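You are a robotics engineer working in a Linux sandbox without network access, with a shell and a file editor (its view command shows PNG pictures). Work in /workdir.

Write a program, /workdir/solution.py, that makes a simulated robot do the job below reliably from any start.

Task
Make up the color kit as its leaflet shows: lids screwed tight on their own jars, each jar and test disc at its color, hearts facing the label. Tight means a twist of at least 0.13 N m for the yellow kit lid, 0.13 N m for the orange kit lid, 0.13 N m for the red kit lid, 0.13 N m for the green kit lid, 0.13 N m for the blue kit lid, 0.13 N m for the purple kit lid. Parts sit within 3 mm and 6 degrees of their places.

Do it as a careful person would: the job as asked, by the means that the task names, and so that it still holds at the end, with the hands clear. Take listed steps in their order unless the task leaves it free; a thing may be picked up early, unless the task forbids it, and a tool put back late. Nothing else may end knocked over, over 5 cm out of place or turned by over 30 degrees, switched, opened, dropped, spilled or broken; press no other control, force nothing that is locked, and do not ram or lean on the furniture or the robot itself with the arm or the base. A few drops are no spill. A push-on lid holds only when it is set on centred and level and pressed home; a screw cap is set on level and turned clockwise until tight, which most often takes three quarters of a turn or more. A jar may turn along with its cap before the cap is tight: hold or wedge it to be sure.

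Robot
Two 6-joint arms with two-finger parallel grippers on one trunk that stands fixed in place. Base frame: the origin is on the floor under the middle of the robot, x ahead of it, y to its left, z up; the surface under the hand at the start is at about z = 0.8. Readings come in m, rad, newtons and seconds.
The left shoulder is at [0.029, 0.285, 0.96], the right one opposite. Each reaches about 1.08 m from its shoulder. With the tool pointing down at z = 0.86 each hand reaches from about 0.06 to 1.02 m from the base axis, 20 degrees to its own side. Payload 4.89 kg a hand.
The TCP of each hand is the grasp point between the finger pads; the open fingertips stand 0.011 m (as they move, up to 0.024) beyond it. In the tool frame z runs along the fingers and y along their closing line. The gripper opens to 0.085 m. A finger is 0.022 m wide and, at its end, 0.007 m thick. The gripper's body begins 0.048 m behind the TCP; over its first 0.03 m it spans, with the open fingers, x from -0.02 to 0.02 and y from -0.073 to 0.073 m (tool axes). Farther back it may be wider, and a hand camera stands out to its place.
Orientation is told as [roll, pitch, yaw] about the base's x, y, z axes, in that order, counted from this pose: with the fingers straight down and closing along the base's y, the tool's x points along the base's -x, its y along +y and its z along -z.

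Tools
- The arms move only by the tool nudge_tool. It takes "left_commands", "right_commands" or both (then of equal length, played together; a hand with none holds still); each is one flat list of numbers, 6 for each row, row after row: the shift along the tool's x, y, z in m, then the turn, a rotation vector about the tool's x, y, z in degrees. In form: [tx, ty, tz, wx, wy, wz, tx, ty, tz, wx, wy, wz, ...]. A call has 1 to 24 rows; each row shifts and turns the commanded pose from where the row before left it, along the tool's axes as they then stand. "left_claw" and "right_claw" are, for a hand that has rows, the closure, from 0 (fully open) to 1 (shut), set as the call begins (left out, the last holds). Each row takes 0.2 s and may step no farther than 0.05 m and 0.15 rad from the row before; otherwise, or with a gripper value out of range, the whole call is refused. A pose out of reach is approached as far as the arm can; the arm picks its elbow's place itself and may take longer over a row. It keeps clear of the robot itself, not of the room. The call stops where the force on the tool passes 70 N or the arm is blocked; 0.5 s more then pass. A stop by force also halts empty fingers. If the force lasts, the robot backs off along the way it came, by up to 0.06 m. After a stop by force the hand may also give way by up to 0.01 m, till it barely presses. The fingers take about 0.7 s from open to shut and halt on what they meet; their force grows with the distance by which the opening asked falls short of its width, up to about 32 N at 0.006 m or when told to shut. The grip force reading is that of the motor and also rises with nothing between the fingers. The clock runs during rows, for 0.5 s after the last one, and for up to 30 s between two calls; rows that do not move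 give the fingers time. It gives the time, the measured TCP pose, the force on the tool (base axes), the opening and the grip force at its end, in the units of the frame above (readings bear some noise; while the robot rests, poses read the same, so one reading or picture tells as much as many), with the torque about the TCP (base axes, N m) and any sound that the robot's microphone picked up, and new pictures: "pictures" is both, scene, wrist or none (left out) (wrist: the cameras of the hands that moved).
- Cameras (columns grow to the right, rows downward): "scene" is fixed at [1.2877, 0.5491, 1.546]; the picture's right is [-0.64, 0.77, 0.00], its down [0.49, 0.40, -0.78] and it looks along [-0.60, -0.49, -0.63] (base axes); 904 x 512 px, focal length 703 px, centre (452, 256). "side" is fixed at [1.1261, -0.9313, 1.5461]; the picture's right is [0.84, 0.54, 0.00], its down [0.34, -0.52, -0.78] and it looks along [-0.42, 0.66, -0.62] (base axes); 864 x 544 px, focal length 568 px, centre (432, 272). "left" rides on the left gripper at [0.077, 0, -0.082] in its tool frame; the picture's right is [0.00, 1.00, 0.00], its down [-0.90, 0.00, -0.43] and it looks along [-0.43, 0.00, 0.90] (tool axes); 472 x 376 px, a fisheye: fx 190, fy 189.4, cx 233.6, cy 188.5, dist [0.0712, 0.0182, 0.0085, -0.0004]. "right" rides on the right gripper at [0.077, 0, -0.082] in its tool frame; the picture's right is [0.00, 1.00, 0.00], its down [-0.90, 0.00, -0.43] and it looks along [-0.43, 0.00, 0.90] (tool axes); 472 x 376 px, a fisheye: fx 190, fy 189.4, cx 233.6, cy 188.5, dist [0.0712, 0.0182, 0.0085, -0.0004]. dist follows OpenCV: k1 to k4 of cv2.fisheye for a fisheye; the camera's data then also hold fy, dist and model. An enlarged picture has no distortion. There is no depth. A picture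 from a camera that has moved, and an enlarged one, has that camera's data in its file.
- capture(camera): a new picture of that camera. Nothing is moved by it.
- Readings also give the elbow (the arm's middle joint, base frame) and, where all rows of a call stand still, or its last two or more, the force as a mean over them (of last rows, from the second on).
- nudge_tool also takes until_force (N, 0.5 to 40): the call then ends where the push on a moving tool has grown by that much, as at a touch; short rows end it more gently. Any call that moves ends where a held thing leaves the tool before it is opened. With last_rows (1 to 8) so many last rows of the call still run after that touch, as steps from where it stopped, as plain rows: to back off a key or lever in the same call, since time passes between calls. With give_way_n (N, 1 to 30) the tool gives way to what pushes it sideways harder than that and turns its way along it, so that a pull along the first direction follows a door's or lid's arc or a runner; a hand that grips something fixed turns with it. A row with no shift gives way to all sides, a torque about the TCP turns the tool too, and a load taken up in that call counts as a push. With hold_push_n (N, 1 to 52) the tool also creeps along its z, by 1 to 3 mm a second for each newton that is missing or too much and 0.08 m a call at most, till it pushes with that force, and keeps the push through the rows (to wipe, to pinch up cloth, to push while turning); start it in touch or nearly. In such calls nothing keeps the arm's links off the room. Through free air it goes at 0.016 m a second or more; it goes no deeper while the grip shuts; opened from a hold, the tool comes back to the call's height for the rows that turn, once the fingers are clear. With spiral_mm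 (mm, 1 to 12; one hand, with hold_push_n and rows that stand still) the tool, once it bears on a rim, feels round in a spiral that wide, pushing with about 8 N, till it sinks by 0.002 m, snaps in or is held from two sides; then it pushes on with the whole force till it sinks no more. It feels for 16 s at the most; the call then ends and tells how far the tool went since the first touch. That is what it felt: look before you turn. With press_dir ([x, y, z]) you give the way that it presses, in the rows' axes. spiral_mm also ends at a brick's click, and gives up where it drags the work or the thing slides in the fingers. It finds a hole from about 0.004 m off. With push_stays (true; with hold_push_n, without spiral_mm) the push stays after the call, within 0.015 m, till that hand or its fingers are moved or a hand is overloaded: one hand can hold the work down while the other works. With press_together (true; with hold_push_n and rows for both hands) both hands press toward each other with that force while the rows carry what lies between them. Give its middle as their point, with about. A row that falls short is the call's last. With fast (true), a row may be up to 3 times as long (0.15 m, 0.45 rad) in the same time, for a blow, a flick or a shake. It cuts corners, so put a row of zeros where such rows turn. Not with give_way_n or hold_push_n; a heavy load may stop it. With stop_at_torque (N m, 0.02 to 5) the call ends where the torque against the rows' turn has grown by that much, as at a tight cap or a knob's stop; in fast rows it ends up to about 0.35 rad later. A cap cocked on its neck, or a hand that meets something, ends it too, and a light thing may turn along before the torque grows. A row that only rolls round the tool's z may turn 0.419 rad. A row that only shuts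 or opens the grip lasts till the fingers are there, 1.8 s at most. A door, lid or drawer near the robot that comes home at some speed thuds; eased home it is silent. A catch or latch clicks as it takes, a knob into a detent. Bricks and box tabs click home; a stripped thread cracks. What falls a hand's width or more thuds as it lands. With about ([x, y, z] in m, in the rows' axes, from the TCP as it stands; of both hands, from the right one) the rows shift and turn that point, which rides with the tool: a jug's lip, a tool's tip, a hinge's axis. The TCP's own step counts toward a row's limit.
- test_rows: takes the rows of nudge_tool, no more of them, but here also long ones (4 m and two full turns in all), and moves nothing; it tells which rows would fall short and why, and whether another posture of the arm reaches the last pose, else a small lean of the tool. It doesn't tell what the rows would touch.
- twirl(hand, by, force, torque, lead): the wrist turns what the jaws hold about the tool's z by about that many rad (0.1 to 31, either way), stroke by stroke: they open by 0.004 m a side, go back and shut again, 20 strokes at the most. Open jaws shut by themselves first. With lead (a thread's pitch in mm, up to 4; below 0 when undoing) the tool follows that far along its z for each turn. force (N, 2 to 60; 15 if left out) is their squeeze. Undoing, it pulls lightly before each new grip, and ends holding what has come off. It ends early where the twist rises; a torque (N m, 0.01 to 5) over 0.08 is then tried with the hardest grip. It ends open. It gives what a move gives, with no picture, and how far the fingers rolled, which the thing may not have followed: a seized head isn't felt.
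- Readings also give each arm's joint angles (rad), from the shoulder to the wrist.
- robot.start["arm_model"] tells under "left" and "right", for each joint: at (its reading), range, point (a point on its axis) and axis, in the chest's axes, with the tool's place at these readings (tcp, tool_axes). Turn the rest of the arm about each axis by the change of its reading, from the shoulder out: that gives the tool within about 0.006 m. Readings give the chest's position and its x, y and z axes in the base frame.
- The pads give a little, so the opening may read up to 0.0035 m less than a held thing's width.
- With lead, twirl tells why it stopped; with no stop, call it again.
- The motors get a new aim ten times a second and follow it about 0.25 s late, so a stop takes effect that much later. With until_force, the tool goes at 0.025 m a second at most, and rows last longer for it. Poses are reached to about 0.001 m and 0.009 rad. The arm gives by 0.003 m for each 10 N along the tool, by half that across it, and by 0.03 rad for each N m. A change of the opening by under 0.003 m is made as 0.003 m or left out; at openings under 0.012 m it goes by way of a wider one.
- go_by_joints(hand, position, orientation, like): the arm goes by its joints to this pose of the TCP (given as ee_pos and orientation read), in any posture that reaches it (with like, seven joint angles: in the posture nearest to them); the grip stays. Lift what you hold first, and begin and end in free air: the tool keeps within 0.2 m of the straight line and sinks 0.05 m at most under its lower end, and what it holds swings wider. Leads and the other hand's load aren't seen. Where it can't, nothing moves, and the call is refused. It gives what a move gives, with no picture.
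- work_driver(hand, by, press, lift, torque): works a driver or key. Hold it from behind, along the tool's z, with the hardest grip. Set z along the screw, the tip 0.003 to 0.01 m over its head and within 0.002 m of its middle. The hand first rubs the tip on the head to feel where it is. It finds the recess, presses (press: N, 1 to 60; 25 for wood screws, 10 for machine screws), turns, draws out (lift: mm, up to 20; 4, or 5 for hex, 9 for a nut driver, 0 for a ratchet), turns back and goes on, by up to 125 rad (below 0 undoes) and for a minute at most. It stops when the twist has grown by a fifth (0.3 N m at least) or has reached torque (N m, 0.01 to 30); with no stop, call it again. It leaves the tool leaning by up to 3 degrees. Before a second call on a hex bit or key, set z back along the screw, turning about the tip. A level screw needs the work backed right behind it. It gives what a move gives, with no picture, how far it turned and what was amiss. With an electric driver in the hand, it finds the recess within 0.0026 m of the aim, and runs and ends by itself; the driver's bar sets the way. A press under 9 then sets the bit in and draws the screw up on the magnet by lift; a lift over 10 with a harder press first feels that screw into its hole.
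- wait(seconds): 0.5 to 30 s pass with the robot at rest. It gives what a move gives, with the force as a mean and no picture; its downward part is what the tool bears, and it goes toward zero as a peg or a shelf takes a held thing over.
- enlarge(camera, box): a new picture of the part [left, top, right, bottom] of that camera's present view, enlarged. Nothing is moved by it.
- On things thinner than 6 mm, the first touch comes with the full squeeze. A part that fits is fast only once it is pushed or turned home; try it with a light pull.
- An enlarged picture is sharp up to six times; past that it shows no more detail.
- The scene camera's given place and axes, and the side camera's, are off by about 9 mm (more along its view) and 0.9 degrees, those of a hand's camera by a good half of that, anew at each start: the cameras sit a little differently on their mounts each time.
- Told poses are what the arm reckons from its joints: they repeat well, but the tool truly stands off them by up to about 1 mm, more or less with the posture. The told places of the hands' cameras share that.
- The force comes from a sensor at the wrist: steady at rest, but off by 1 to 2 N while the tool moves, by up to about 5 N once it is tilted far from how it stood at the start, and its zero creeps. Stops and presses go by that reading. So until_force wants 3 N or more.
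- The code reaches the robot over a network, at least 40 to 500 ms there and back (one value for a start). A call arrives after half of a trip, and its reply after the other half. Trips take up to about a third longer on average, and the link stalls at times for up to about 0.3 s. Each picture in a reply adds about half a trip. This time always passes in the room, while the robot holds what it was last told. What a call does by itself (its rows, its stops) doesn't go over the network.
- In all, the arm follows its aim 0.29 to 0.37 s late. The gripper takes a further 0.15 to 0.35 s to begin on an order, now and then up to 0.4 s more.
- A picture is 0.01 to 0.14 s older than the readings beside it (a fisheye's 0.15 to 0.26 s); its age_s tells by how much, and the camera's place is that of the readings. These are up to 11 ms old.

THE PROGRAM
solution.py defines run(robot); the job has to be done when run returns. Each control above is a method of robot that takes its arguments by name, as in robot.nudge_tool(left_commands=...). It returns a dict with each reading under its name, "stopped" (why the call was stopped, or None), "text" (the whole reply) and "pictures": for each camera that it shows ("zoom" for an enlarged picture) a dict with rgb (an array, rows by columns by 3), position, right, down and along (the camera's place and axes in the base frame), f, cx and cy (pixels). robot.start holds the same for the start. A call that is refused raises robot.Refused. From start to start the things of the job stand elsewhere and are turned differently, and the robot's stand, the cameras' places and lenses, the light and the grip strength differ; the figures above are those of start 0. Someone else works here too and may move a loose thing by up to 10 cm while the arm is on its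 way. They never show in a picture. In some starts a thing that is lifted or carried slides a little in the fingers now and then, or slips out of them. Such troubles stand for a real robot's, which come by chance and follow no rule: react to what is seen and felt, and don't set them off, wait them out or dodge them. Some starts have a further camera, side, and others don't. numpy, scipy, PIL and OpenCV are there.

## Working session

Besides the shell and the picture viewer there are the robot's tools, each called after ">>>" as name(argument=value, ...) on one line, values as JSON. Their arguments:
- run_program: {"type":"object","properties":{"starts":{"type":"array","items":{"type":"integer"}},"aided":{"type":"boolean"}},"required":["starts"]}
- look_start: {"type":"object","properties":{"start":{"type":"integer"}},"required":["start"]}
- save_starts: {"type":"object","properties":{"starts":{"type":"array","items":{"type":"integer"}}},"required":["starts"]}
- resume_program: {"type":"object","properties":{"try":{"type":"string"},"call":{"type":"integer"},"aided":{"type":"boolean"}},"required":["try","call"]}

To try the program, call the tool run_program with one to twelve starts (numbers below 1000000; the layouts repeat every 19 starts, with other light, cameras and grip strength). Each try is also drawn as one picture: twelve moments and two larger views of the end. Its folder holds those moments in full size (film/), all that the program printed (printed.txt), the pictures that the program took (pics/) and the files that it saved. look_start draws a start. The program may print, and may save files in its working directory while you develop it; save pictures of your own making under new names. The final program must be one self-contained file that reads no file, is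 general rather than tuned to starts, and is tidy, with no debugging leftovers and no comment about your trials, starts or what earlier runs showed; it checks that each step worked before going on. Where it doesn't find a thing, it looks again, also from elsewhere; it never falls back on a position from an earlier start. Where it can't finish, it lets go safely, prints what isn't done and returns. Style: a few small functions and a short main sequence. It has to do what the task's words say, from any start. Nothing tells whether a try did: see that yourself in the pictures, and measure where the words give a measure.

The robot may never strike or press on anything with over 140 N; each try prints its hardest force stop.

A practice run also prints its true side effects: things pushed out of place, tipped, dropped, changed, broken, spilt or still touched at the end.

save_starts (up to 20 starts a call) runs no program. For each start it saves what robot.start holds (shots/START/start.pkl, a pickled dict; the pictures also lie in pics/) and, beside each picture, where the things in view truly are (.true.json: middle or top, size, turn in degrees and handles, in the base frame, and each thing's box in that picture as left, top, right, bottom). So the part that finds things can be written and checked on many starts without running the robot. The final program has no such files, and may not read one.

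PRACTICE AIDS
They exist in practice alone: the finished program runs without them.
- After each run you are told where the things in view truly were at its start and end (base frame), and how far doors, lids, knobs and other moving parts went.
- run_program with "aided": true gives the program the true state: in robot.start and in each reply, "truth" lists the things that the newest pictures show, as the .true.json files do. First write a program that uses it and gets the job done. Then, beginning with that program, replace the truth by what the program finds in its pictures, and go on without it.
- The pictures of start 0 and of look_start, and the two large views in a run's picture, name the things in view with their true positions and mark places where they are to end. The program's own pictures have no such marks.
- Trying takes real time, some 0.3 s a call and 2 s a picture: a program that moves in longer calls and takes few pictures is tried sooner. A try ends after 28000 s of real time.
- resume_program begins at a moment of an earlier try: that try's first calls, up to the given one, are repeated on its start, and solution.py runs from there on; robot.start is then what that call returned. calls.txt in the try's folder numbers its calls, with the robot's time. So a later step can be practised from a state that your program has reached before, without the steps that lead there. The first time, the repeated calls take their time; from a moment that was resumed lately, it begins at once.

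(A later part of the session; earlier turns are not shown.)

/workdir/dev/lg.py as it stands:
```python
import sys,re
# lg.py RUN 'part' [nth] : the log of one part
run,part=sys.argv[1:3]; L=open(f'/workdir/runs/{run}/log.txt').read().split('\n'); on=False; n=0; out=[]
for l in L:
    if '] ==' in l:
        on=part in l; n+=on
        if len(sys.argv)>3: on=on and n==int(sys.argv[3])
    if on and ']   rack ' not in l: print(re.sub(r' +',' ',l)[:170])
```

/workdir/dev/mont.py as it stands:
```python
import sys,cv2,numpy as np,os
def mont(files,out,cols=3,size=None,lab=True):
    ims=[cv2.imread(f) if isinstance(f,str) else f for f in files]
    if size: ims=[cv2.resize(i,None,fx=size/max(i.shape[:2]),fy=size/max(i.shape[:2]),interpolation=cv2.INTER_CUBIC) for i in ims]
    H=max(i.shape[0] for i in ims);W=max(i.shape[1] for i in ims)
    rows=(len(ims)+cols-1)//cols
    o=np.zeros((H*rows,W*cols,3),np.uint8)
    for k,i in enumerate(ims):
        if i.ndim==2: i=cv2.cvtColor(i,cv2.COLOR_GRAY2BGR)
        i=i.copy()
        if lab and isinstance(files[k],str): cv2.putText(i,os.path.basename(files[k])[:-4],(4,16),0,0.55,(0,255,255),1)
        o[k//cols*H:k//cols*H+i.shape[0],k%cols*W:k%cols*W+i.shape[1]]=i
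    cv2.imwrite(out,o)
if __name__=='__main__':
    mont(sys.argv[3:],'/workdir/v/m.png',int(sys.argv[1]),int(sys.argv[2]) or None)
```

```bash
cd /workdir; grep -h "==" runs/022_start39/log.txt | tail -2;  grep -h "==" runs/022_start51/log.txt | tail -1; python3 dev/lg.py 022_start39 'red lid' | grep -v "out of reach" | cut -c1-130 | head -48; python3 dev/lg.py 022_start39 'green bottle' 1| grep -v "out of reach" | cut -c1-130 | head -44
```

```text
[1136] == red lid clock 2277.7 real 7076
[1240] == green bottle clock 2444.0 real 7456
[688] == graphite block clock 1144.7 real 2919
[380] == red lid clock 720.5 real 2003
[388] sight 1.9 [560.3, -323.9, 812.2] y126.0 t0.5 
[395] sight 1.9 [559.6, -325.0, 811.5] y178.7 t0.3 
[397] r [4] [560.0, -324.9, 826.0] y-75.1 t0.4 F [0.2, -0.4, 0.0] Tz -0.02 w 0.0532 row 20 (): F by as much as was asked; th 
[399] r [] [559.7, -324.7, 830.8] y-75.1 t0.4 F [0.3, -0.1, -1.1] Tz -0.02 w 0.0376 
[400] grasp right [559.5, -325.0, 830.7] y-75.0 t0.3 reach 0.52
[402] r [] [622.0, -190.1, 910.7] y-38.0 t0.4 F [0.0, -1.0, -1.0] Tz -0.04 w 0.0 row 4 (): the held thing left the tool; 
[404] r [] [683.9, -60.3, 911.7] y-2.6 t0.2 F [0.5, -0.5, -1.0] Tz -0.04 w 0.0472 
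[405] !! red lid: not in the fingers
[406] r [] [684.0, -60.2, 920.2] y-2.6 t0.2 F [0.4, -1.0, -1.3] Tz -0.04 w 0.0532 
[410] sight -0.0 [676.7, -60.8, 840.8] y179.2 t1.0 
[410] seated red lid False None
[416] sight 1.7 [602.0, -238.7, 822.8] y173.7 t14.9 
[417] sight 0.0 [691.5, -52.9, 809.0] y-137.6 t0.2 
[420] sight 1.5 [600.7, -239.1, 822.8] y178.0 t17.2 
[422] l [4] [597.8, -239.2, 830.4] y-15.1 t17.0 F [-0.5, 1.0, 0.8] Tz -0.05 w 0.0528 
[424] l [] [595.1, -238.7, 840.2] y-15.0 t17.2 F [0.3, 0.8, 1.1] Tz -0.06 w 0.0376 
[425] grasp left [595.0, -238.9, 841.1] y-15.0 t17.2 reach 0.81
[428] rack_stands True
[429] held 1.5 [684.9, -59.2, 890.4] y176.0 t2.1 d [ 0.4 0.3 -2.3]
[430] l [4] [684.5, -60.0, 872.4] y-2.8 t2.1 F [0.0, 1.4, 1.1] Tz 0.01 w 0.0376 row 15 (): F by as much as was asked; th 
[431] l [8] [684.4, -61.4, 874.3] y-2.8 t1.8 F [-0.3, -0.4, 15.2] Tz -0.02 w 0.0096 
[432] l [] [684.7, -61.8, 879.1] y-2.9 t1.7 F [-0.5, 0.8, 3.9] Tz -0.02 w 0.0476 
[433] !! red lid: not in the fingers
[434] l [] [685.6, -59.9, 909.4] y-2.5 t2.1 F [0.5, 0.7, -0.4] Tz -0.01 w 0.0528 
[439] sight 0.0 [689.1, -59.9, 842.6] y178.8 t0.1 
[439] seated red lid False None
[443] sight 0.0 [692.1, -52.0, 808.4] y-139.1 t0.4 
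[448] sight 0.0 [686.0, -53.9, 812.2] y-106.5 t0.3 
[449] sight 1.1 [680.2, -115.8, 824.2] y-112.5 t9.8 
[450] sight 0.0 [795.3, -336.5, 808.9] y148.8 t0.3 
[457] sight 0.0 [689.8, -112.2, 806.5] y179.3 t1.7 
[462] sight 0.0 [689.3, -67.9, 812.2] y123.8 t1.5 
[463] sight 0.9 [685.0, -118.9, 809.6] y117.3 t10.7 
[466] sight 0.0 [686.9, -73.4, 812.2] y101.0 t1.5 
[473] sight 1.2 [686.9, -112.8, 812.1] y179.2 t9.4 
[475] r [4] [692.2, -113.0, 844.5] y90.0 t9.3 F [-0.1, -1.7, 0.3] Tz -0.04 w 0.0536 row 14 (): F by as much as was asked; th 
[475] !! red lid: the fingers met something
[476] r [] [692.3, -112.9, 844.3] y89.9 t9.1 F [0.5, -1.7, -1.5] Tz -0.05 w 0.0532 
[1136] == red lid clock 2277.7 real 7076
[1140] sight 0.0 [701.1, -54.2, 843.1] y178.1 t0.2 
[1140] seated red lid False None
[1144] sight 0.0 [658.5, -64.9, 810.2] y112.7 t0.7 
[1145] sight 0.0 [702.5, -60.4, 812.2] y123.0 t1.5 
[1146] sight 1.0 [690.4, -97.7, 809.7] y116.2 t10.2 
[1149] sight 0.0 [700.2, -65.9, 812.2] y100.1 t1.5 
[1152] sight 0.0 [711.5, -39.8, 807.4] y-138.7 t1.3 
[1157] sight 0.0 [699.3, -46.6, 812.2] y-106.5 t0.5 
[728] == green bottle clock 1347.1 real 3498
[733] sight 0.6 [812.1, -273.6, 836.7] y171.9 t12.6 
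[738] sight 1.7 [685.0, -372.2, 836.3] y110.0 t1.4 
[745] sight 1.7 [685.0, -372.4, 835.2] y91.0 t1.0 
[747] l [4] [685.0, -358.6, 848.6] y90.3 t51.9 F [-2.4, -0.2, 0.7] Tz 0.22 w 0.0424 
[748] l [4] [685.0, -358.5, 848.7] y90.3 t51.9 F [-2.4, -0.2, 0.7] Tz 0.21 w 0.0424 
[749] l [] [685.0, -358.4, 848.7] y90.3 t51.9 F [-2.5, -0.1, 1.1] Tz 0.23 w 0.0276 
[750] grasp left [685.0, -358.4, 848.6] y90.0 t52.0 reach 0.85
[753] rack_stands False
[758] l [4] [683.7, -107.8, 870.1] y87.3 t52.1 F [-2.3, 0.1, 1.3] Tz 0.2 w 0.0276 row 11 (): F by as much as was asked; th 
[759] l [8] [683.3, -107.5, 869.9] y87.0 t52.4 F [-1.6, 0.8, 8.8] Tz 0.27 w 0.0276 
[760] l [8, 3] [684.9, -105.5, 865.1] y88.5 t51.9 F [-2.0, 0.2, 8.3] Tz 0.16 w 0.0276 ['the left tool went since the first touch: 
[760] insert False
[763] rack_stands False
[768] l [4] [683.3, -108.6, 871.6] y87.1 t52.3 F [-2.5, -0.4, -0.2] Tz 0.21 w 0.0276 row 12 (): F by as much as was asked; th 
[769] l [8] [683.2, -109.3, 869.7] y87.4 t52.4 F [-3.7, -0.6, 8.2] Tz 0.21 w 0.0276 
[770] l [8, 3] [679.4, -110.0, 862.9] y88.4 t51.8 F [-2.3, 0.3, 0.5] Tz 0.22 w 0.028 row 2 (): it sank and bears again, or is ['th
[770] insert False
[773] rack_stands False
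[778] l [4] [682.9, -110.3, 863.5] y87.3 t52.0 F [-2.7, -0.2, 1.3] Tz 0.28 w 0.0276 row 14 (): F by as much as was asked; th 
[779] l [8] [683.0, -110.1, 863.4] y87.1 t52.3 F [-3.3, -0.4, 6.9] Tz 0.26 w 0.0276 
[780] l [8, 3] [685.7, -109.7, 862.8] y88.4 t52.3 F [-4.2, 1.6, 8.6] Tz 0.19 w 0.0276 ['the left tool went since the first touch: 
[780] insert False
[784] l [4] [685.7, -359.0, 848.5] y90.2 t51.9 F [-2.3, -0.4, 1.1] Tz 0.24 w 0.0276 row 15 (): F by as much as was asked; th 
[785] l [] [685.7, -359.0, 848.5] y90.2 t51.9 F [-2.4, -0.2, 0.4] Tz 0.23 w 0.0364 
[786] !! green bottle: it does not go into its place
[787] l [] [685.6, -267.7, 919.6] y90.2 t51.9 F [-2.2, -0.8, 0.5] Tz 0.19 w 0.0424 
[791] sight 0.0 [682.3, -123.1, 839.0] y90.9 t0.0 
[791] seated green bottle False None
[797] sight 1.8 [685.7, -365.2, 838.0] y111.1 t2.0 
[798] sight 0.1 [619.1, 56.0, 848.5] y-86.9 t2.2 
[805] sight 1.7 [685.5, -365.2, 835.3] y90.8 t0.4 
[807] l [4] [686.2, -351.6, 848.7] y89.8 t52.2 F [-1.7, 0.4, 1.0] Tz 0.14 w 0.0424 
[808] l [4] [686.1, -351.6, 848.7] y89.8 t52.2 F [-1.8, 0.3, 0.9] Tz 0.15 w 0.0424 
[809] l [] [686.2, -351.6, 848.7] y89.8 t52.2 F [-1.4, 0.4, 0.7] Tz 0.13 w 0.0276 
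[810] grasp left [685.5, -351.2, 848.7] y90.0 t52.0 reach 0.85
[813] rack_stands False
[818] l [4] [683.9, -110.0, 873.0] y87.6 t52.1 F [-1.7, -0.7, -0.4] Tz 0.12 w 0.0276 row 10 (): F by as much as was asked; th 
[819] l [8] [683.9, -110.2, 869.9] y87.4 t52.4 F [-3.1, -0.4, 6.2] Tz 0.19 w 0.0276 
[820] l [8, 3] [678.9, -110.6, 864.9] y87.8 t52.7 F [-2.1, -0.2, 1.4] Tz 0.21 w 0.0276 row 2 (): it sank and bears again, or is ['
[820] insert False
[823] rack_stands False
[828] l [4] [683.5, -112.3, 869.6] y87.1 t52.1 F [-2.2, 0.2, 1.5] Tz 0.19 w 0.0276 row 11 (): F by as much as was asked; th 
[829] l [8] [683.4, -112.1, 869.4] y87.0 t52.4 F [-3.0, 0.1, 8.4] Tz 0.17 w 0.0276 
```

```bash
cd /workdir; python3 dev/mont.py 3 450 runs/022_start69/p0581.png runs/022_start69/p0586.png runs/022_start69/p0593.png runs/022_start69/p0605.png runs/022_start69/p0610.png runs/022_start69/p0603.png
```

```text
(no output)
```

View /workdir/v/m.png

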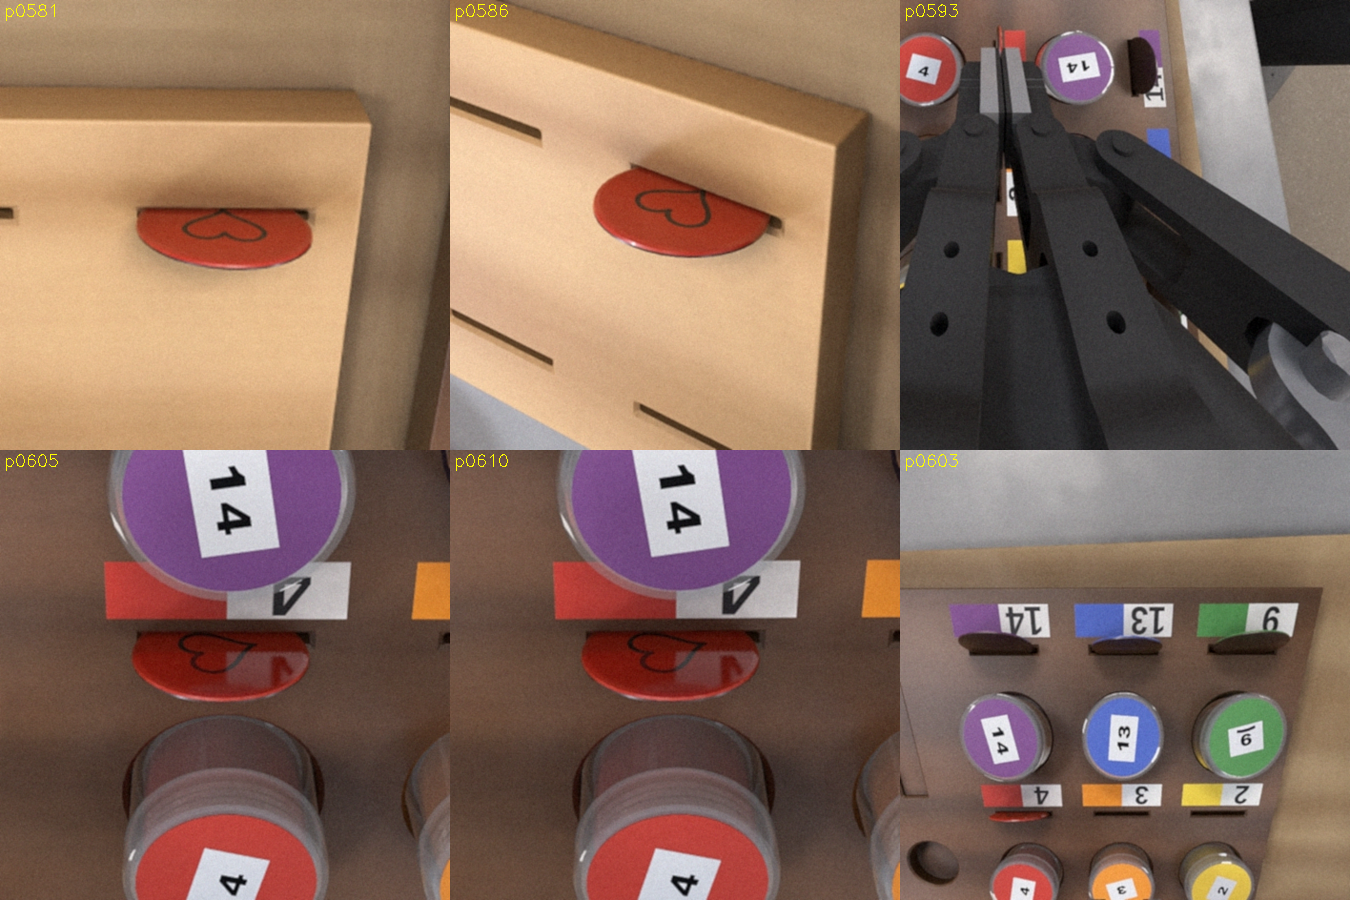

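```bash
cd /workdir; ls; ls dev | head -100; wc -l dev/p1.py dev/p2.py dev/p3.py dev/hooks.py
```

```text
dev
pics
runs
shots
solution.py
start0
v
build.sh
c1.py
c2.py
c3.py
c4.py
c5.py
c6.py
c7.py
core.py
core_old.py
cs.py
d1.py
dbg.py
e1.py
e18.py
e19.py
e2.py
e20.py
e21.py
ed.py
f1.py
f2.py
f3.py
f4.py
f5.py
hooks.py
hooks_019.py
ins.py
k10.py
k11.py
k12.py
k13.py
k14.py
k2.py
k3.py
k4.py
k5.py
k6.py
k7.py
k8.py
k9.py
kin.py
lg.py
lib0.py
mont.py
o1.py
p1.py
p1_017.py
p1_019.py
p1_020.py
p1_022.py
p2.py
p2_017.py
p2_019.py
p2_020.py
p2_022.py
p3.py
p3_017.py
p3_019.py
p3_020.py
p3_022.py
rect.py
sc.py
t1.py
t10.py
t11.py
t12.py
t13.py
t14.py
t15.py
t16.py
t17.py
t2.py
t20.py
t21.py
t22.py
t23.py
t24.py
t25.py
t26.py
t27.py
t28.py
t29.py
t3.py
t30.py
t31.py
t32.py
t33.py
t34.py
t35.py
t36.py
t37.py
t38.py
t39.py
t4.py
t40.py
t41.py
t42.py
t43.py
t44.py
  373 dev/p1.py
  442 dev/p2.py
  301 dev/p3.py
   76 dev/hooks.py
 1192 total
```

```bash
cd /workdir; cat dev/p3.py
```

```text
# ---------------------------------------------------------------- the job

class Job:
    """The two arms, of which one works at a time, and what is known of the rack."""

    def __init__(self, robot):
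        readings = dict(robot.start)
        self.arms = self.right, self.left = [Arm(robot, side, readings) for side in ('right', 'left')]
        self.arm, self.rack = None, None
        self.lookouts = list(LOOKOUTS)

    def use(self, arm):
        """Hands the table over to this arm."""
        if arm is not self.arm:
            next(other for other in self.arms if other is not arm).park()
            self.arm = arm
        return arm

    def arm_for(self, hands):
        """The left arm, which is clear of the leaflet, if it reaches these poses; else the one with the shorter way."""
        if self.left.reach(hands) < EASY_REACH:
            return self.left
        return min(self.arms, key=lambda arm: arm.reach(hands))

    def labels(self):
        return self.rack.point(list(LABELS.values()))

    def search_rack(self):
        """Finds the rack roughly, from where the hand is or else from higher up."""
        for x, y in (None, None), (0.65, 0.0), (0.55, 0.12), (0.75, -0.1), (0.5, -0.1):
            if x is not None:
                self.arm.travel(pose((x, y, 1.1)))
            rack = spot_rack(self.arm.look())
            if rack:
                self.rack = rack
                return
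        raise Trouble('the rack is not in sight')

    def calibrate(self):
        """Learns how the working arm's camera sits on its hand, from five views of the labels."""
        for _ in range(4):
            self.search_rack()
            sightings = []
            for yaw, y, z in CALIBRATION_VIEWS:
                self.arm.travel(pose(self.labels().mean(0) + 0.047 * heading(yaw) + (0, y, 0), yaw).at_height(z))
                view = self.arm.zoom(self.labels(), 0.035)
                self.rack = spot_rack(view) or self.rack
                sightings.append((view, read_labels(view, self.rack)))
            if all(len(marks) >= 4 for _, marks in sightings):
                mount, misfit = fit_mount(sightings, self.rack)
                if misfit < 0.3:
                    self.arm.mount = mount
                    return
        raise Trouble(f'the {self.arm.side} camera could not be calibrated')

    def read_rack(self):
        """Measures the rack exactly, from where no jar or disc hides its labels."""
        for z in CLEAR_HEIGHT, CLEAR_HEIGHT, 0.98, 1.04:
            self.arm.travel(self.rack.carry(pose((0.037, 0.028, z - RACK_TOP))))
            view = self.arm.zoom(self.labels(), 0.035)
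            marks = read_labels(view, self.rack)
            if len(marks) >= 3:
                self.rack = fit_rack(view, self.rack, marks)
                if np.abs(label_errors(view, self.rack, marks)).mean() < 0.4:
                    return
            self.search_rack()
        raise Trouble('the labels of the rack cannot be read')

    def rack_stands(self):
        """Tells whether some label is in sight, and those in sight are where the rack was last seen."""
        view = self.arm.zoom(self.labels(), 0.04)
        marks = read_labels(view, self.rack)
        return bool(marks) and np.abs(label_errors(view, self.rack, marks)).mean() < 1.0

    def sight(self, part, guesses, heights=None):
        """The frame near these guesses, at any of these heights, that fits an enlarged picture best; its score."""
        view, fits = self.arm.zoom(guesses[0].centre, part.margin), []
        for guess, z in itertools.product(guesses, heights or [guesses[0].centre[2]]):
            for frame, score in fit_part(view, part, guess.slid(view.eye.centre, z), part.spread):
                frame, suits = part.confirm(view, frame)
                fits.append((frame, suits * score))
        return best_fit(fits)

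    def side_of(self, frame):
        return 1 if frame.centre[1] > self.rack.centre[1] or not off_rack(self.rack, frame.centre) else -1

    def inspect(self, part, guess, least, heights=None):
        """Measures a part from close by; None if it does not show there with this score."""
        self.arm.travel(part.viewpoint(guess, self.side_of(guess)), opening=0.07)
        frame, score = self.sight(part, part.variants(guess), heights)
        return frame if score > least else None

    def look_out(self, x, y, z):
        lookout = pose(self.rack.centre + (x, y, 0)).at_height(z)
        self.use(self.arm_for([lookout])).travel(lookout, opening=FULL_OPENING)
        return self.arm.look()

    def leads(self, part):
        """Rough frames of what may be the part, each with the clutter round it: good ones at once, faint ones last."""
        if part.askew:
            yield part.askew, list(part.seat(self.rack).point([(-0.04, 0, 0), (0.04, 0, 0)]))
        faint = []
        for lookout in list(self.lookouts):
            view = self.look_out(*lookout)
            fits = [self.sight(part, part.guesses(patch), part.likely_heights())
                    for patch in candidates(view, self.rack, part)[:6]]
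            for frame, score in sorted(fits, key=lambda fit: -fit[1]):
                if score > 1:
                    self.lookouts.sort(key=lambda other: abs(other[1] - lookout[1]))
                    yield frame, clutter(view, self.rack, frame)
                elif score > part.faint:
                    faint.append((score, frame, clutter(view, self.rack, frame)))
        for _, frame, obstacles in sorted(faint, key=lambda lead: -lead[0])[:4]:
            yield frame, obstacles

    def choose_grip(self, part, frame):
        """The first of the part's grips with which one arm reaches both it and its seat; that arm takes over."""
        side = self.side_of(frame)
        for grip in part.grips_for(frame):
            hands = [end.carry(grip) for end in (part.stances(frame, side)[0], part.seat(self.rack))]
            hands.append(part.viewpoint(frame, side))
            arm = self.arm_for(hands)
            if arm.reach(hands) < FULL_REACH:
                break
        if arm is not self.arm:
            self.use(arm)
            self.read_rack()
        return grip

    def take(self, part, grasp):
        """Shuts the fingers on a part and lifts it."""
        arm, above = self.arm, grasp.backed(0.055)
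        arm.move(above, opening=part.width + (0.009 if part.askew else part.play))
        part.handled = True
        touched = arm.feel((above, 0.004), (grasp, 0.004), (grasp.backed(-2.5 * part.floor), 0.002))
        if touched and arm.hand.centre[2] > grasp.centre[2] + 0.002:
            part.snags.extend(fingers(grasp))
            raise Trouble('the fingers met something')
        if part.floor:
            arm.move(arm.hand.backed(part.floor) if touched else grasp)
        arm.set_fingers(0)
        arm.move(arm.hand.shifted(0.02 * UP))
        self.check_hold(part)

    def holds(self, part):
        return max(part.width - 0.004, 0.0005) < self.arm.read('gripper_width') < part.width + 0.003

    def check_hold(self, part):
        if not self.holds(part):
            raise Trouble('not in the fingers')

    def lower(self, part, goal):
        """Lowers the held part to this pose of the hand, feeling round on a rim; tells whether it got there."""
        arm = self.arm
        arm.feel(*[(goal.shifted(z * UP), step) for z, step in ((0.03, 0.004), (0.012, 0.004), (-0.006, 0.002))])
        for rows, options, slack in (8, {}, 0.0015), (2, {'spiral_mm': 3}, part.slack):
            self.check_hold(part)
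            if arm.hand.centre[2] > goal.centre[2] + slack:
                arm.push_down(rows, **options)
        return arm.hand.centre[2] < goal.centre[2] + part.slack

    def hover(self, part, held):
        """Carries the held part to a little above its seat."""
        self.arm.travel(part.seat(self.rack).carry(held).shifted(part.lift * UP))
        self.check_hold(part)

    def insert(self, part, held):
        """Lowers the held part into its seat; tells whether it went in."""
        arm = self.arm
        self.hover(part, held)
        if not self.rack_stands():
            self.read_rack()
            self.hover(part, held)
        if part.held_spread:
            guess = arm.hand.carry(held.inverse())
            frame, score = best_fit(fit_part(arm.zoom(guess.centre, part.margin), part, guess, part.held_spread))
            if score > 0.6:
                held = part.seen_from(frame, arm.hand.point(CAMERA_ON_HAND)).inverse().carry(arm.hand)
        return self.lower(part, part.seat(self.rack).carry(held))

    def let_go(self, part):
        self.arm.set_fingers(part.width + 0.009)
        self.arm.rise(CLEAR_HEIGHT)

    def transfer(self, part, grasp, held):
        """Takes a part to its seat; one that will not go in is set back."""
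        self.take(part, grasp)
        try:
            if not any(self.insert(part, held) for _ in range(3)):
                raise Trouble('it does not go into its place')
        except Trouble:
            if self.holds(part):
                self.arm.travel(grasp.shifted(0.02 * UP).backed(0.06))
                self.arm.move(grasp.shifted(0.03 * UP))
                self.lower(part, grasp)
            raise
        finally:
            self.let_go(part)

    def fetch(self, part, leads):
        """Takes a part to its seat from the first of these leads that a close look confirms; tells if one did."""
        for rough, obstacles in leads:
            grip = self.choose_grip(part, rough)
            frame = self.inspect(part, rough, 0.8, part.likely_heights())
            if frame:
                grasps = [stance.carry(grip) for stance in part.stances(frame, self.side_of(frame))]
                self.transfer(part, best_grasp(grasps, obstacles + part.snags), part.held(frame, grip))
                return True
        return False

    def stand_up(self, bottle):
        """Takes a bottle that lies to its seat, by way of a free spot; tells whether it was found."""
        bottle.handled = True
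        fallen = FallenBottle(bottle.color, free_spot(self.look_out(*LOOKOUTS[0]), self.rack))
        if not self.fetch(fallen, self.leads(fallen)):
            return False
        return self.fetch(LyingBottle(bottle.color), [(fallen.seat(self.rack), [])])

    def put(self, part):
        """Finds a part and takes it to its seat."""
        if not (self.fetch(part, self.leads(part)) or isinstance(part, Bottle) and self.stand_up(part)):
            raise Trouble('not found')

    def seated(self, part):
        """The part's frame if it sits in its place; one that is there but askew is noted as such."""
        self.read_rack()
        seat = part.seat(self.rack)
        frame = self.inspect(part, seat, part.faint)
        part.askew = None if not frame or part.sits(frame, seat) else frame
        return None if part.askew else frame

    def stroke(self, frame, press):
        """Turns a lid clockwise under the fingertips, whose push also holds the jar; tells whether it is tight."""
        arm = self.arm
        top = pose(frame.point((0, 0, 0.029)), arm.middle_yaw + np.radians(162))
        arm.move(top.shifted(0.012 * UP), opening=0.024)
        if not arm.feel((top.shifted(0.008 * UP), 0.004), (top.shifted(-0.008 * UP), 0.002)):
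            raise Trouble('the lid is gone')
        arm.play([np.zeros(6)] * 6, hold_push_n=press)
        stopped = arm.play([(0, 0, 0, 0, 0, 18)] * 18, hold_push_n=press, stop_at_torque=TIGHTENING_TWIST)
        arm.play([(0, 0, -0.025, 0, 0, 0)] * 2)
        return 'torque' in (stopped or '')

    def screw(self, lid):
        """Screws a lid down until two strokes in a row end at the tightening twist."""
        frame, stops = self.seated(lid), 0
        for press in 25, 40, 40, 40, 40, 40:
            if not frame:
                raise Trouble('not on its jar')
            stops = stops + 1 if self.stroke(frame, press) else 0
            if stops > 1 and frame.centre[2] < lid.seat(self.rack).centre[2] - 0.001:
                return
            frame = self.inspect(lid, frame, lid.faint)
        raise Trouble('it does not get tight')

    def make(self, part):
        """Puts a part in its place and checks it there, trying again where a step fails."""
        for _ in range(ATTEMPTS):
            try:
                if not (part.handled and self.seated(part)):
                    self.put(part)
                if isinstance(part, Lid):
                    self.screw(part)
                if not self.seated(part):
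                    raise Trouble('not in its place')
                part.done = True
                return
            except Trouble as trouble:
                print(f'{part}: {trouble}')
                self.arm.set_fingers(part.width + part.play)
                self.arm.rise(CLEAR_HEIGHT)

    def make_all(self, parts):
        """Makes the parts that are not done, then checks all again but the jars, for which their lids vouch."""
        for part in parts:
            lacks_jar = isinstance(part, Lid) and not any(
                isinstance(jar, Jar) and jar.color == part.color and jar.done for jar in parts)
            if not part.done and not lacks_jar:
                self.make(part)
        for part in parts:
            part.done = part.done and (isinstance(part, Jar) or bool(self.seated(part)))


def run(robot):
    job = Job(robot)
    parts = [kind(color) for kind in (Jar, Lid, Disc) for color in SHADES] + [Bottle('green'), Block('graphite')]
    try:
        for arm in job.arms:
            job.use(arm)
            job.calibrate()
        job.read_rack()
        for _ in range(2):
            if not all(part.done for part in parts):
                job.make_all(parts)
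        job.arm.park()
    except Trouble as trouble:
        print(trouble)
    undone = ', '.join(str(part) for part in parts if not part.done)
    print(f'Not done: {undone}.' if undone else 'The kit is made up.')
```

```bash
cd /workdir; cat dev/p2.py
```

```text
def off_rack(rack, points):
    """How far these points lie beside the rack."""
    return np.linalg.norm(np.maximum(np.abs(rack.local(points)[..., :2]) - RACK_HALF, 0), axis=-1)


# ---------------------------------------------------------------- the parts

def grip(tips, width, yaw=180, pitch=0, roll=0):
    """The hand in a part's frame, with its fingertips at this point. They swing on an arc as they shut."""
    reach = np.sqrt(0.0575 ** 2 - (width / 2 - 0.0055) ** 2) - 0.0335
    axes = turn(np.radians(yaw) * UP) @ turn(np.radians([roll, pitch, 0]))
    return Frame(tips + reach * axes[:, 2], axes)


def viewpoint(centre, yaw, roll=0.0):
    """The hand's pose from which its camera sees this point from close by."""
    return pose(centre, yaw).rolled(roll).carry(pose((-0.045, 0, 0.085)))


class Part:
    """A part of the kit. Its z is its axis; its x points to the eye and, in the rack, to the label.

    Its heights are where its middle may rest: on the board and, once it was handled, in or on the rack.
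    Its outline's score counts in units of its good score; a faint one is still worth a closer look.
    Its slack is how far above its seat it may stop and still be past the seat's rim.
    Its floor, if it has one, is how far below the grasp the open fingers touch what it lies on.
    """
    spread, held_spread = (0.004, 0.004, 0.0015, 0.15, 0.15, 0.01), None
    good_score, faint = 0.4, 0.6
    margin, play, lift, floor = 0.04, 0.015, 0.05, 0.0
    shades = SHADES

    def __init__(self, color):
        self.color, self.shade = color, self.shades.get(color, color)
        self.handled, self.done = False, False
        self.askew, self.snags = None, []

    def __str__(self):
        return f'{self.color} {type(self).__name__.lower()}'

    def seat(self, rack):
        return rack.carry(pose(self.seat_offset + np.r_[POCKETS[self.color], 0], np.pi))

    def likely_heights(self):
        return self.heights if self.handled else self.heights[:1]

    def variants(self, frame):
        """The ways in which the part may rest near this frame."""
        return [frame.settled()]

    def guesses(self, patch):
        """The frames in which the part may stand to make this patch of color."""
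        return self.variants(patch.at_height(self.heights[0]))

    def seen_from(self, frame, eye):
        return Frame(frame.centre, facing(frame.axis, eye - frame.centre))

    def confirm(self, view, frame):
        """The fitted frame, corrected by the part's face, and how well that face suits the part (0 to 1)."""
        return frame, 1.0

    def viewpoint(self, frame, side):
        return viewpoint(frame.centre, 0.0)

    def grips_for(self, frame):
        return self.grips

    def stances(self, frame, side):
        """Frames of the part to lay a grip on, the preferred ones first."""
        yaws = np.radians(sorted(range(-45, 135, 15), key=lambda yaw: abs(yaw - 60)))
        return [pose(frame.centre, side * yaw + np.pi, frame.lean) for yaw in yaws]

    def held(self, frame, grip):
        """The hand in the frame that the part is to have in its seat."""
        return grip

    def sits(self, frame, seat):
        shift = seat.local(frame.centre)
        return np.hypot(*shift[:2]) < 0.0045 and -0.006 < shift[2] < self.slack + 0.0005 and frame.tilt < 0.14


class Jar(Part):
    outline = [(None, np.vstack([arc(0.0157, 0.0022, 110, 250), arc(0.0163, 0.014, -56, 56)]))]
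    heights, patch_height, patch_size = (0.818, 0.828, 0.835), 0.824, ((22, 26), (46, 58))
    good_score, held_spread = 0.22, (0.002, 0.0007, 0.001, 0.02, 0.15, 0.01)
    seat_offset, slack = np.array([0, 0, 0.007]), 0.004
    width = 0.037
    grips = [grip((0, 0, -0.0016), width)]

    def variants(self, frame):
        """It may also hang over the board's far edge."""
        return [pose(frame.centre), pose(frame.centre, lean=(0, 0.3, 0))]

    def confirm(self, view, frame):
        """No dark print shows on its paint, and the part that is seen through its mouth is of one even color."""
        top = level_grid(np.zeros(3), (0.009, 0.006), 0.0005)
        dark, bright = np.percentile(view.sample(frame.point(top + 0.0022 * UP)).max(-1), (4, 50))
        paint = cv2.blur(view.sample(frame.point(top + (0.008 + 0.375 * top[..., :1]) * UP)), (3, 3))
        usual = np.median(paint, (0, 1))
        uneven = np.percentile(np.linalg.norm(paint - usual, axis=-1), 90) / (np.linalg.norm(usual) + 1e-3)
        return frame, (color_mask(paint, self.shade, 0.8).mean() > 0.7 and dark > 0.7 * bright) * (1 - 2 * uneven)


class Lid(Part):
    outline = [(None, arc(0.0163, 0.005, 0, 359))]
    heights, patch_height, patch_size = (0.809, 0.826, 0.842), 0.814, ((22, 26), (46, 58))
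    spread, held_spread = (0.004, 0.004, 0.0013, 0.12, 0.12, 0.01), Jar.held_spread
    floor = 0.0045
    seat_offset, slack = np.array([0, 0, 0.0214]), 0.0022
    width = 0.038
    grips = [grip((0, 0, -0.0032), width)]

    def confirm(self, view, frame):
        """A white number tag covers its middle."""
        tag = view.sample(frame.point(level_grid(0.005 * UP, (0.005, 0.005), 0.0005)))
        return frame, color_mask(tag, self.shade).mean() < 0.5


class Disc(Part):
    """Gripped with a lean in its own plane, which keeps the wrist off the leaflet beside the disc holder."""
    outline = [(None, arc(0.01587, 0, -10, 190)[:, [2, 0, 1, 5, 3, 4]])]
    heights, patch_height, patch_size = (0.8267,), 0.831, ((2, 20), (36, 44))
    spread = (0.004, 0.004, 0.0002, 0.001, 0.06, 0.1)
    good_score, faint, play = 0.18, 0.13, 0.012
    shades = DISC_SHADES
    seat_offset, slack = np.array([-0.037, 0, 0.0067]), 0.007
    width = 0.002
    grips = [grip((0, -0.0015, 0.0033), width, yaw=-90, pitch=35), grip((0, -0.001, 0.0023), width, yaw=-90, pitch=20)]

    def seen_from(self, frame, eye):
        frame = frame.rolled(-frame.roll)
        return frame if frame.local(eye)[0] > 0 else frame.carry(pose(np.zeros(3), np.pi))

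    def confirm(self, view, frame):
        """Its rim alone, without the heart, makes only a faint sight."""
        roll, depth = read_heart(view, frame)
        return frame.rolled(roll if depth > 0.4 else 0.0), np.interp(depth, (0.2, 0.3), (0.15, 1.0))

    def viewpoint(self, frame, side):
        return viewpoint(frame.centre, frame.yaw + np.pi, -0.6 if side < 0 else 0.0)

    def stances(self, frame, side):
        """The fingers set it upright about its lower edge. Its roll is undone by leaning less, here or at the seat."""
        upright = pose(frame.centre + 0.015 * frame.axes[2, 0] * heading(frame.yaw), frame.yaw)
        return [upright.rolled(np.clip(frame.roll, -0.5, 0))]

    def held(self, frame, grip):
        return pose(np.zeros(3)).rolled(-np.clip(frame.roll, 0, 0.5)).carry(grip)

    def sits(self, frame, seat):
        """It stands in its slot, along which it is free to roll a little."""
        shift, turned = seat.local(frame.centre), wrap(frame.yaw - seat.yaw)
        return np.all(np.abs(shift[:2]) < (0.006, 0.0045)) and abs(turned) < 0.12 and abs(frame.roll) < 0.35


class Block(Part):
    """Gripped by its ends, with a lean away from the leaflet."""
    outline = [(None, rectangle((0, 0, 0.006), 0.0347, 0.0058))]
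    heights, patch_height, patch_size = (0.811, 0.825), 0.815, ((7, 58), (34, 100))
    spread = (0.004, 0.004, 0.0015, 0.02, 0.02, 0.1)
    good_score, faint = 0.27, 0.85
    margin, lift, slack = 0.055, 0.07, 0.0018
    width = 0.0697
    grips = [grip((0, 0.005, 0.0045), width, yaw=-90, pitch=35)]

    def seat(self, rack):
        return rack.carry(pose((-0.030, -0.0881, 0.003), np.pi))

    def guesses(self, patch):
        return [pose(patch.centre, patch.yaw + np.pi / 2).at_height(self.heights[0])]

    def seen_from(self, frame, eye):
        return frame

    def viewpoint(self, frame, side):
        return self.stances(frame, side)[0].carry(self.grips[0]).backed(0.06)

    def stances(self, frame, side):
        return [pose(frame.centre, wrap(frame.yaw + 0.7, np.pi) - 0.7 + np.pi)]

    def sits(self, frame, seat):
        return super().sits(frame, seat) and abs(wrap(frame.yaw - seat.yaw, np.pi)) < 0.08


class Bottle(Part):
    """Gripped from well to its side, which keeps the wrist off the leaflet."""
    outline = [(None, np.vstack([flanks(0.0139, -0.022, 0.004), arc(0.0135, -0.0283, -49, 49, -UP)])),
               (None, arc(0.0122, 0.016, -49, 49, UP)), ('white', arc(0.0114, 0.0283, 110, 250))]
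    heights, patch_height, patch_size = (0.833, 0.84, 0.849), 0.824, ((12, 22), (40, 75))
    spread = (0.005, 0.005, 0.002, 0.15, 0.15, 0.01)
    good_score, margin, slack = 0.33, 0.05, 0.006
    width = 0.0276
    grips = [grip((0.0045, 0, -0.001), width, pitch=52)]

    def seat(self, rack):
        return rack.carry(pose((0.0478, -0.0878, 0.018), -np.pi / 2))

    def confirm(self, view, frame):
        """Its body is colored from flank to flank."""
        wall = np.array([arc(0.0125, z, -84, 84)[:, :3] for z in np.linspace(-0.015, 0.009, 9)])
        return frame, color_mask(view.sample(frame.point(wall)), self.shade, 0.8).mean() > 0.72

    def viewpoint(self, frame, side):
        return pose(frame.centre, -np.pi / 2).carry(self.grips[0]).backed(0.055)

    def stances(self, frame, side):
        return [pose(frame.centre, -np.pi / 2, frame.lean * (frame.tilt > 0.14))]


class LyingBottle(Bottle):
    """A bottle that lies on a free spot, from where the usual grip stands it up."""
    outline = [(None, flanks(0.0139, -0.022, 0.004)), Bottle.outline[1], ('white', flanks(0.0114, 0.019, 0.027))]
    heights, patch_height, patch_size = (0.82,), 0.82, ((20, 30), (42, 65))
    spread = (0.005, 0.005, 0.0002, 0.15, 0.02, 0.01)
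    lift = 0.1

    def viewpoint(self, frame, side):
        return viewpoint(frame.centre, 0.0)

    def stances(self, frame, side):
        return [Frame(frame.centre, facing(unit(frame.axis * (1, 1, 0)), -UP))]


class FallenBottle(LyingBottle):
    """A bottle that lies anywhere. It is first laid on a free spot, with its cap toward the left arm."""
    heights = (0.82, 0.814, 0.835)
    spread = (0.005, 0.005, 0.001, 0.15, 0.02, 0.01)

    def __init__(self, color, spot):
        super().__init__(color)
        self.spot, self.handled = spot, True

    def seat(self, rack):
        return Frame(self.spot, facing(heading(2.6), -UP)).at_height(self.heights[0])

    def guesses(self, patch):
        return [Frame(patch.centre + 0.006 * way, facing(way, -UP)) for way in (patch.axes[:, 1], -patch.axes[:, 1])]

    def grips_for(self, frame):
        """The hand leans away from the leaflet, with its camera uppermost."""
        stance = self.stances(frame, 1)[0]
        lean, roll = np.clip(50 * stance.axis @ heading(2.3), -35, 35), 8 * stance.axes[1, 1]
        yaw, pitch = (0, lean - 90) if lean > 0 else (180, 90 - lean)
        return [pose(np.zeros(3), -np.radians(roll)).carry(grip((0.0025, 0, -0.006), self.width, yaw, pitch))]

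    def viewpoint(self, frame, side):
        return self.stances(frame, side)[0].carry(self.grips_for(frame)[0]).backed(0.08)


def fit_part(view, part, guess, spread):
    """Two frames near the guess, with scores of which 1 is good: one keeps its lean and is favoured, one is free."""
    start = part.seen_from(guess, view.eye.centre)
    for freedom, favour in (0.1, 1.0), (1.0, 0.87):
        frame, scores = fit_outline(view, part.outline, part.shade, start,
                                    np.multiply(spread, (1, 1, 1, freedom, freedom, 1)))
        yield frame, favour * np.mean(scores) / part.good_score


def best_fit(fits):
    return max(fits, key=lambda fit: fit[1])


def candidates(view, rack, part):
    """Patches of the part's color and size that the camera sees fairly steeply, the likeliest first."""
    def distance(a, b):
        return np.linalg.norm((a.centre - b.centre)[:2])

    points = level_grid(rack.at_height(part.patch_height).centre, (0.22, 0.55), 0.001)
    rgb, found = view.sample(points), []
    for strictness in 1.0, 0.8, 1.2:
        mask = color_mask(rgb, part.shade, strictness).astype(np.uint8)
        mask = cv2.morphologyEx(mask, cv2.MORPH_CLOSE, np.ones((3, 3)))
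        cv2.drawContours(mask, cv2.findContours(mask, cv2.RETR_EXTERNAL, cv2.CHAIN_APPROX_SIMPLE)[0], -1, 1, -1)
        for patch in sorted(patches(mask, points, *part.patch_size), key=lambda patch: distance(patch, view.eye)):
            if distance(patch, view.eye) < 0.32 and all(distance(patch, other) > 0.008 for other in found):
                found.append(patch)
    return [patch for patch in found if part.handled or off_rack(rack, patch.centre)]


def colored(rgb):
    return np.any([color_mask(rgb, shade) for shade in [*SHADES.values(), 'graphite']], 0)


def clutter(view, rack, frame):
    """Points of the things that stand round a part."""
    points = level_grid(frame.at_height(RACK_TOP).centre, (0.09, 0.09), 0.003)
    taken = colored(view.sample(points))
    if off_rack(rack, frame.centre):
        taken |= off_rack(rack, points) == 0
    return list(points[taken & (np.linalg.norm((points - frame.centre)[..., :2], axis=-1) > 0.032)])


def free_spot(view, rack):
    """The point of the board, left of the rack, that lies farthest from all that is not bare wood."""
    points = level_grid(rack.at_height(BOARD_TOP).centre + (0, 0.25, 0), (0.16, 0.16), 0.002)
    rgb = view.sample(points)
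    bare = color_mask(rgb, WOOD) & ~colored(rgb) & (off_rack(rack, points) > 0)
    room = cv2.distanceTransform(np.pad(cv2.medianBlur(bare.astype(np.uint8), 5), 1), cv2.DIST_L2, 3)[1:-1, 1:-1]
    if room.max() < 20:
        raise Trouble('no room on the board')
    return points[np.unravel_index(room.argmax(), room.shape)]


def fingers(hand):
    return hand.point([(x, y, -0.02) for x in (-0.011, 0.011) for y in (-0.045, -0.034, 0.034, 0.045)])


def best_grasp(grasps, obstacles):
    """The pose of the hand whose fingers have the most room and close most nearly level."""
    def merit(hand):
        room = cdist(fingers(hand)[:, :2], np.reshape(obstacles, (-1, 3))[:, :2]).min(initial=0.04)
        return round(room - 0.1 * abs(hand.axes[2, 1]), 2)

    return max(grasps, key=merit)


# ---------------------------------------------------------------- an arm

def hand_in(readings, side):
    """The hand's frame: at the grasp point, with z up the wrist and y along the fingers' closing line."""
    axes = Rotation.from_euler('xyz', readings[f'{side}_orientation']).as_matrix()
    return Frame(np.array(readings[f'{side}_ee_pos']), axes)


class Arm:
    """One arm with its gripper and camera."""

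    def __init__(self, robot, side, readings):
        self.robot, self.side, self.readings = robot, side, readings
        self.sign = 1 if side == 'left' else -1
        self.shoulder = np.add(robot.start['arm_model'][side]['point'][0], robot.start['chest position'])
        self.first_picture, self.first_hand = robot.start['pictures'][side], hand_in(robot.start, side)
        self.gains, self.mount = white_balance(self.first_picture), np.zeros(6)

    def call(self, tool, **args):
        try:
            reply = getattr(self.robot, tool)(**args)
        except self.robot.Refused as refusal:
            raise Trouble(f'{tool} was refused: {refusal}') from refusal
        self.readings.update(reply)
        return reply

    def read(self, name):
        return np.array(self.readings[f'{self.side}_{name}'])

    @property
    def hand(self):
        return hand_in(self.readings, self.side)

    @property
    def middle_yaw(self):
        """The hand's yaw with the wrist in the middle of its range."""
        return -self.sign * self.read('joint angles')[0]

    def reach(self, hands):
        """How far the wrist has to go from the shoulder for these poses."""
        return max(np.linalg.norm(hand.point(0.26 * UP) - self.shoulder) for hand in hands)

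    def play(self, rows, opening=None, **options):
        """Runs rows, in as many calls as they need; returns why they were stopped, or None."""
        if opening is not None:
            options[f'{self.side}_claw'] = float(np.clip(1 - opening / FULL_OPENING, 0, 1))
        for first in range(0, len(rows), 24):
            options[f'{self.side}_commands'] = np.ravel(rows[first:first + 24]).astype(float).tolist()
            stopped = self.call('nudge_tool', **options)['stopped']
            if stopped:
                return stopped
        return None

    def rows_through(self, legs, swing):
        """Rows that take the hand through (pose, step length) legs without overwinding the wrist."""
        def numbers(frame, near):
            return np.r_[frame.centre, near + wrap(frame.yaw - near), frame.lean]

        rows, axes = [], self.hand.axes @ TOOL_DOWN
        last = numbers(self.hand, self.middle_yaw + self.sign * self.read('joint angles')[6])
        for goal, step in legs:
            change = numbers(goal, self.middle_yaw) - last
            length = max(np.linalg.norm(change[:3]) / step, (abs(change[3]) + np.linalg.norm(change[4:])) / swing)
            count = max(1, int(np.ceil(length)))
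            for _ in range(count):
                last = last + change / count
                ahead = pose(last[:3], last[3], last[4:]).axes @ TOOL_DOWN
                rows.append(np.r_[axes.T @ change[:3] / count, Rotation.from_matrix(axes.T @ ahead).as_rotvec(True)])
                axes = ahead
        return rows

    def move(self, goal, opening=None):
        """Goes straight to a pose through free air."""
        for _ in range(2):
            rows = self.rows_through([(goal, 0.045)], 0.3) + [np.zeros(6)]
            stopped = self.play(rows, opening, fast=bool(np.linalg.norm(np.array(rows)[:, 3:], axis=1).max() > 8.5))
            if not stopped:
                return
            if 'left the tool' not in stopped:
                break
        raise Trouble(f'the {self.side} arm was stopped: {stopped}')

    def feel(self, *legs):
        """Goes slowly through (pose, step length) legs; tells whether the hand touched something."""
        return bool(self.play(self.rows_through(legs, 0.1), until_force=4))

    def push_down(self, rows, **options):
        self.play([np.zeros(6)] * rows, hold_push_n=8, press_dir=(self.hand.axes[2] @ -TOOL_DOWN).tolist(), **options)

    def set_fingers(self, opening):
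        self.play([np.zeros(6)], opening)

    def rise(self, height):
        """Backs the hand out along its own axis and, once it is clear of all things, goes straight up."""
        rise = min(height, CLEAR_HEIGHT) - self.hand.centre[2]
        if rise > 0.005:
            self.move(self.hand.backed(rise))
        if self.hand.centre[2] < height - 0.02:
            self.move(self.hand.at_height(height))

    def travel(self, goal, opening=None):
        """Goes to a pose over the things on the table."""
        self.rise(goal.centre[2])
        if self.hand.centre[2] > goal.centre[2] + 0.06:
            self.move(goal.at_height(self.hand.centre[2]), opening)
        self.move(goal, opening)

    def park(self):
        self.travel(pose((0.42, self.sign * 0.48, 1.15)))

    def look(self):
        return View(self.call('capture', camera=self.side)['pictures'][self.side], self.gains, self.mount)

    def zoom(self, points, margin):
        """An enlarged picture that holds these points and a margin round them."""
        lens, ride = dict(self.first_picture), self.hand.axes @ self.first_hand.axes.T
        lens.update({k: ride @ lens[k] for k in ('right', 'down', 'along')}, position=self.hand.point(CAMERA_ON_HAND))
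        points = np.reshape(points, (-1, 3))
        uv = View(lens, self.gains, self.mount).project(points)
        pad = margin * lens['f'] / np.linalg.norm(points.mean(0) - lens['position'])
        size = np.array(lens['rgb'].shape[1::-1])
        box = np.r_[np.clip(uv.min(0) - pad, 0, size - 40), np.clip(uv.max(0) + pad, 40, size)]
        reply = self.call('enlarge', camera=self.side, box=box.round().astype(int).tolist())
        return View(reply['pictures']['zoom'], self.gains, self.mount)
```

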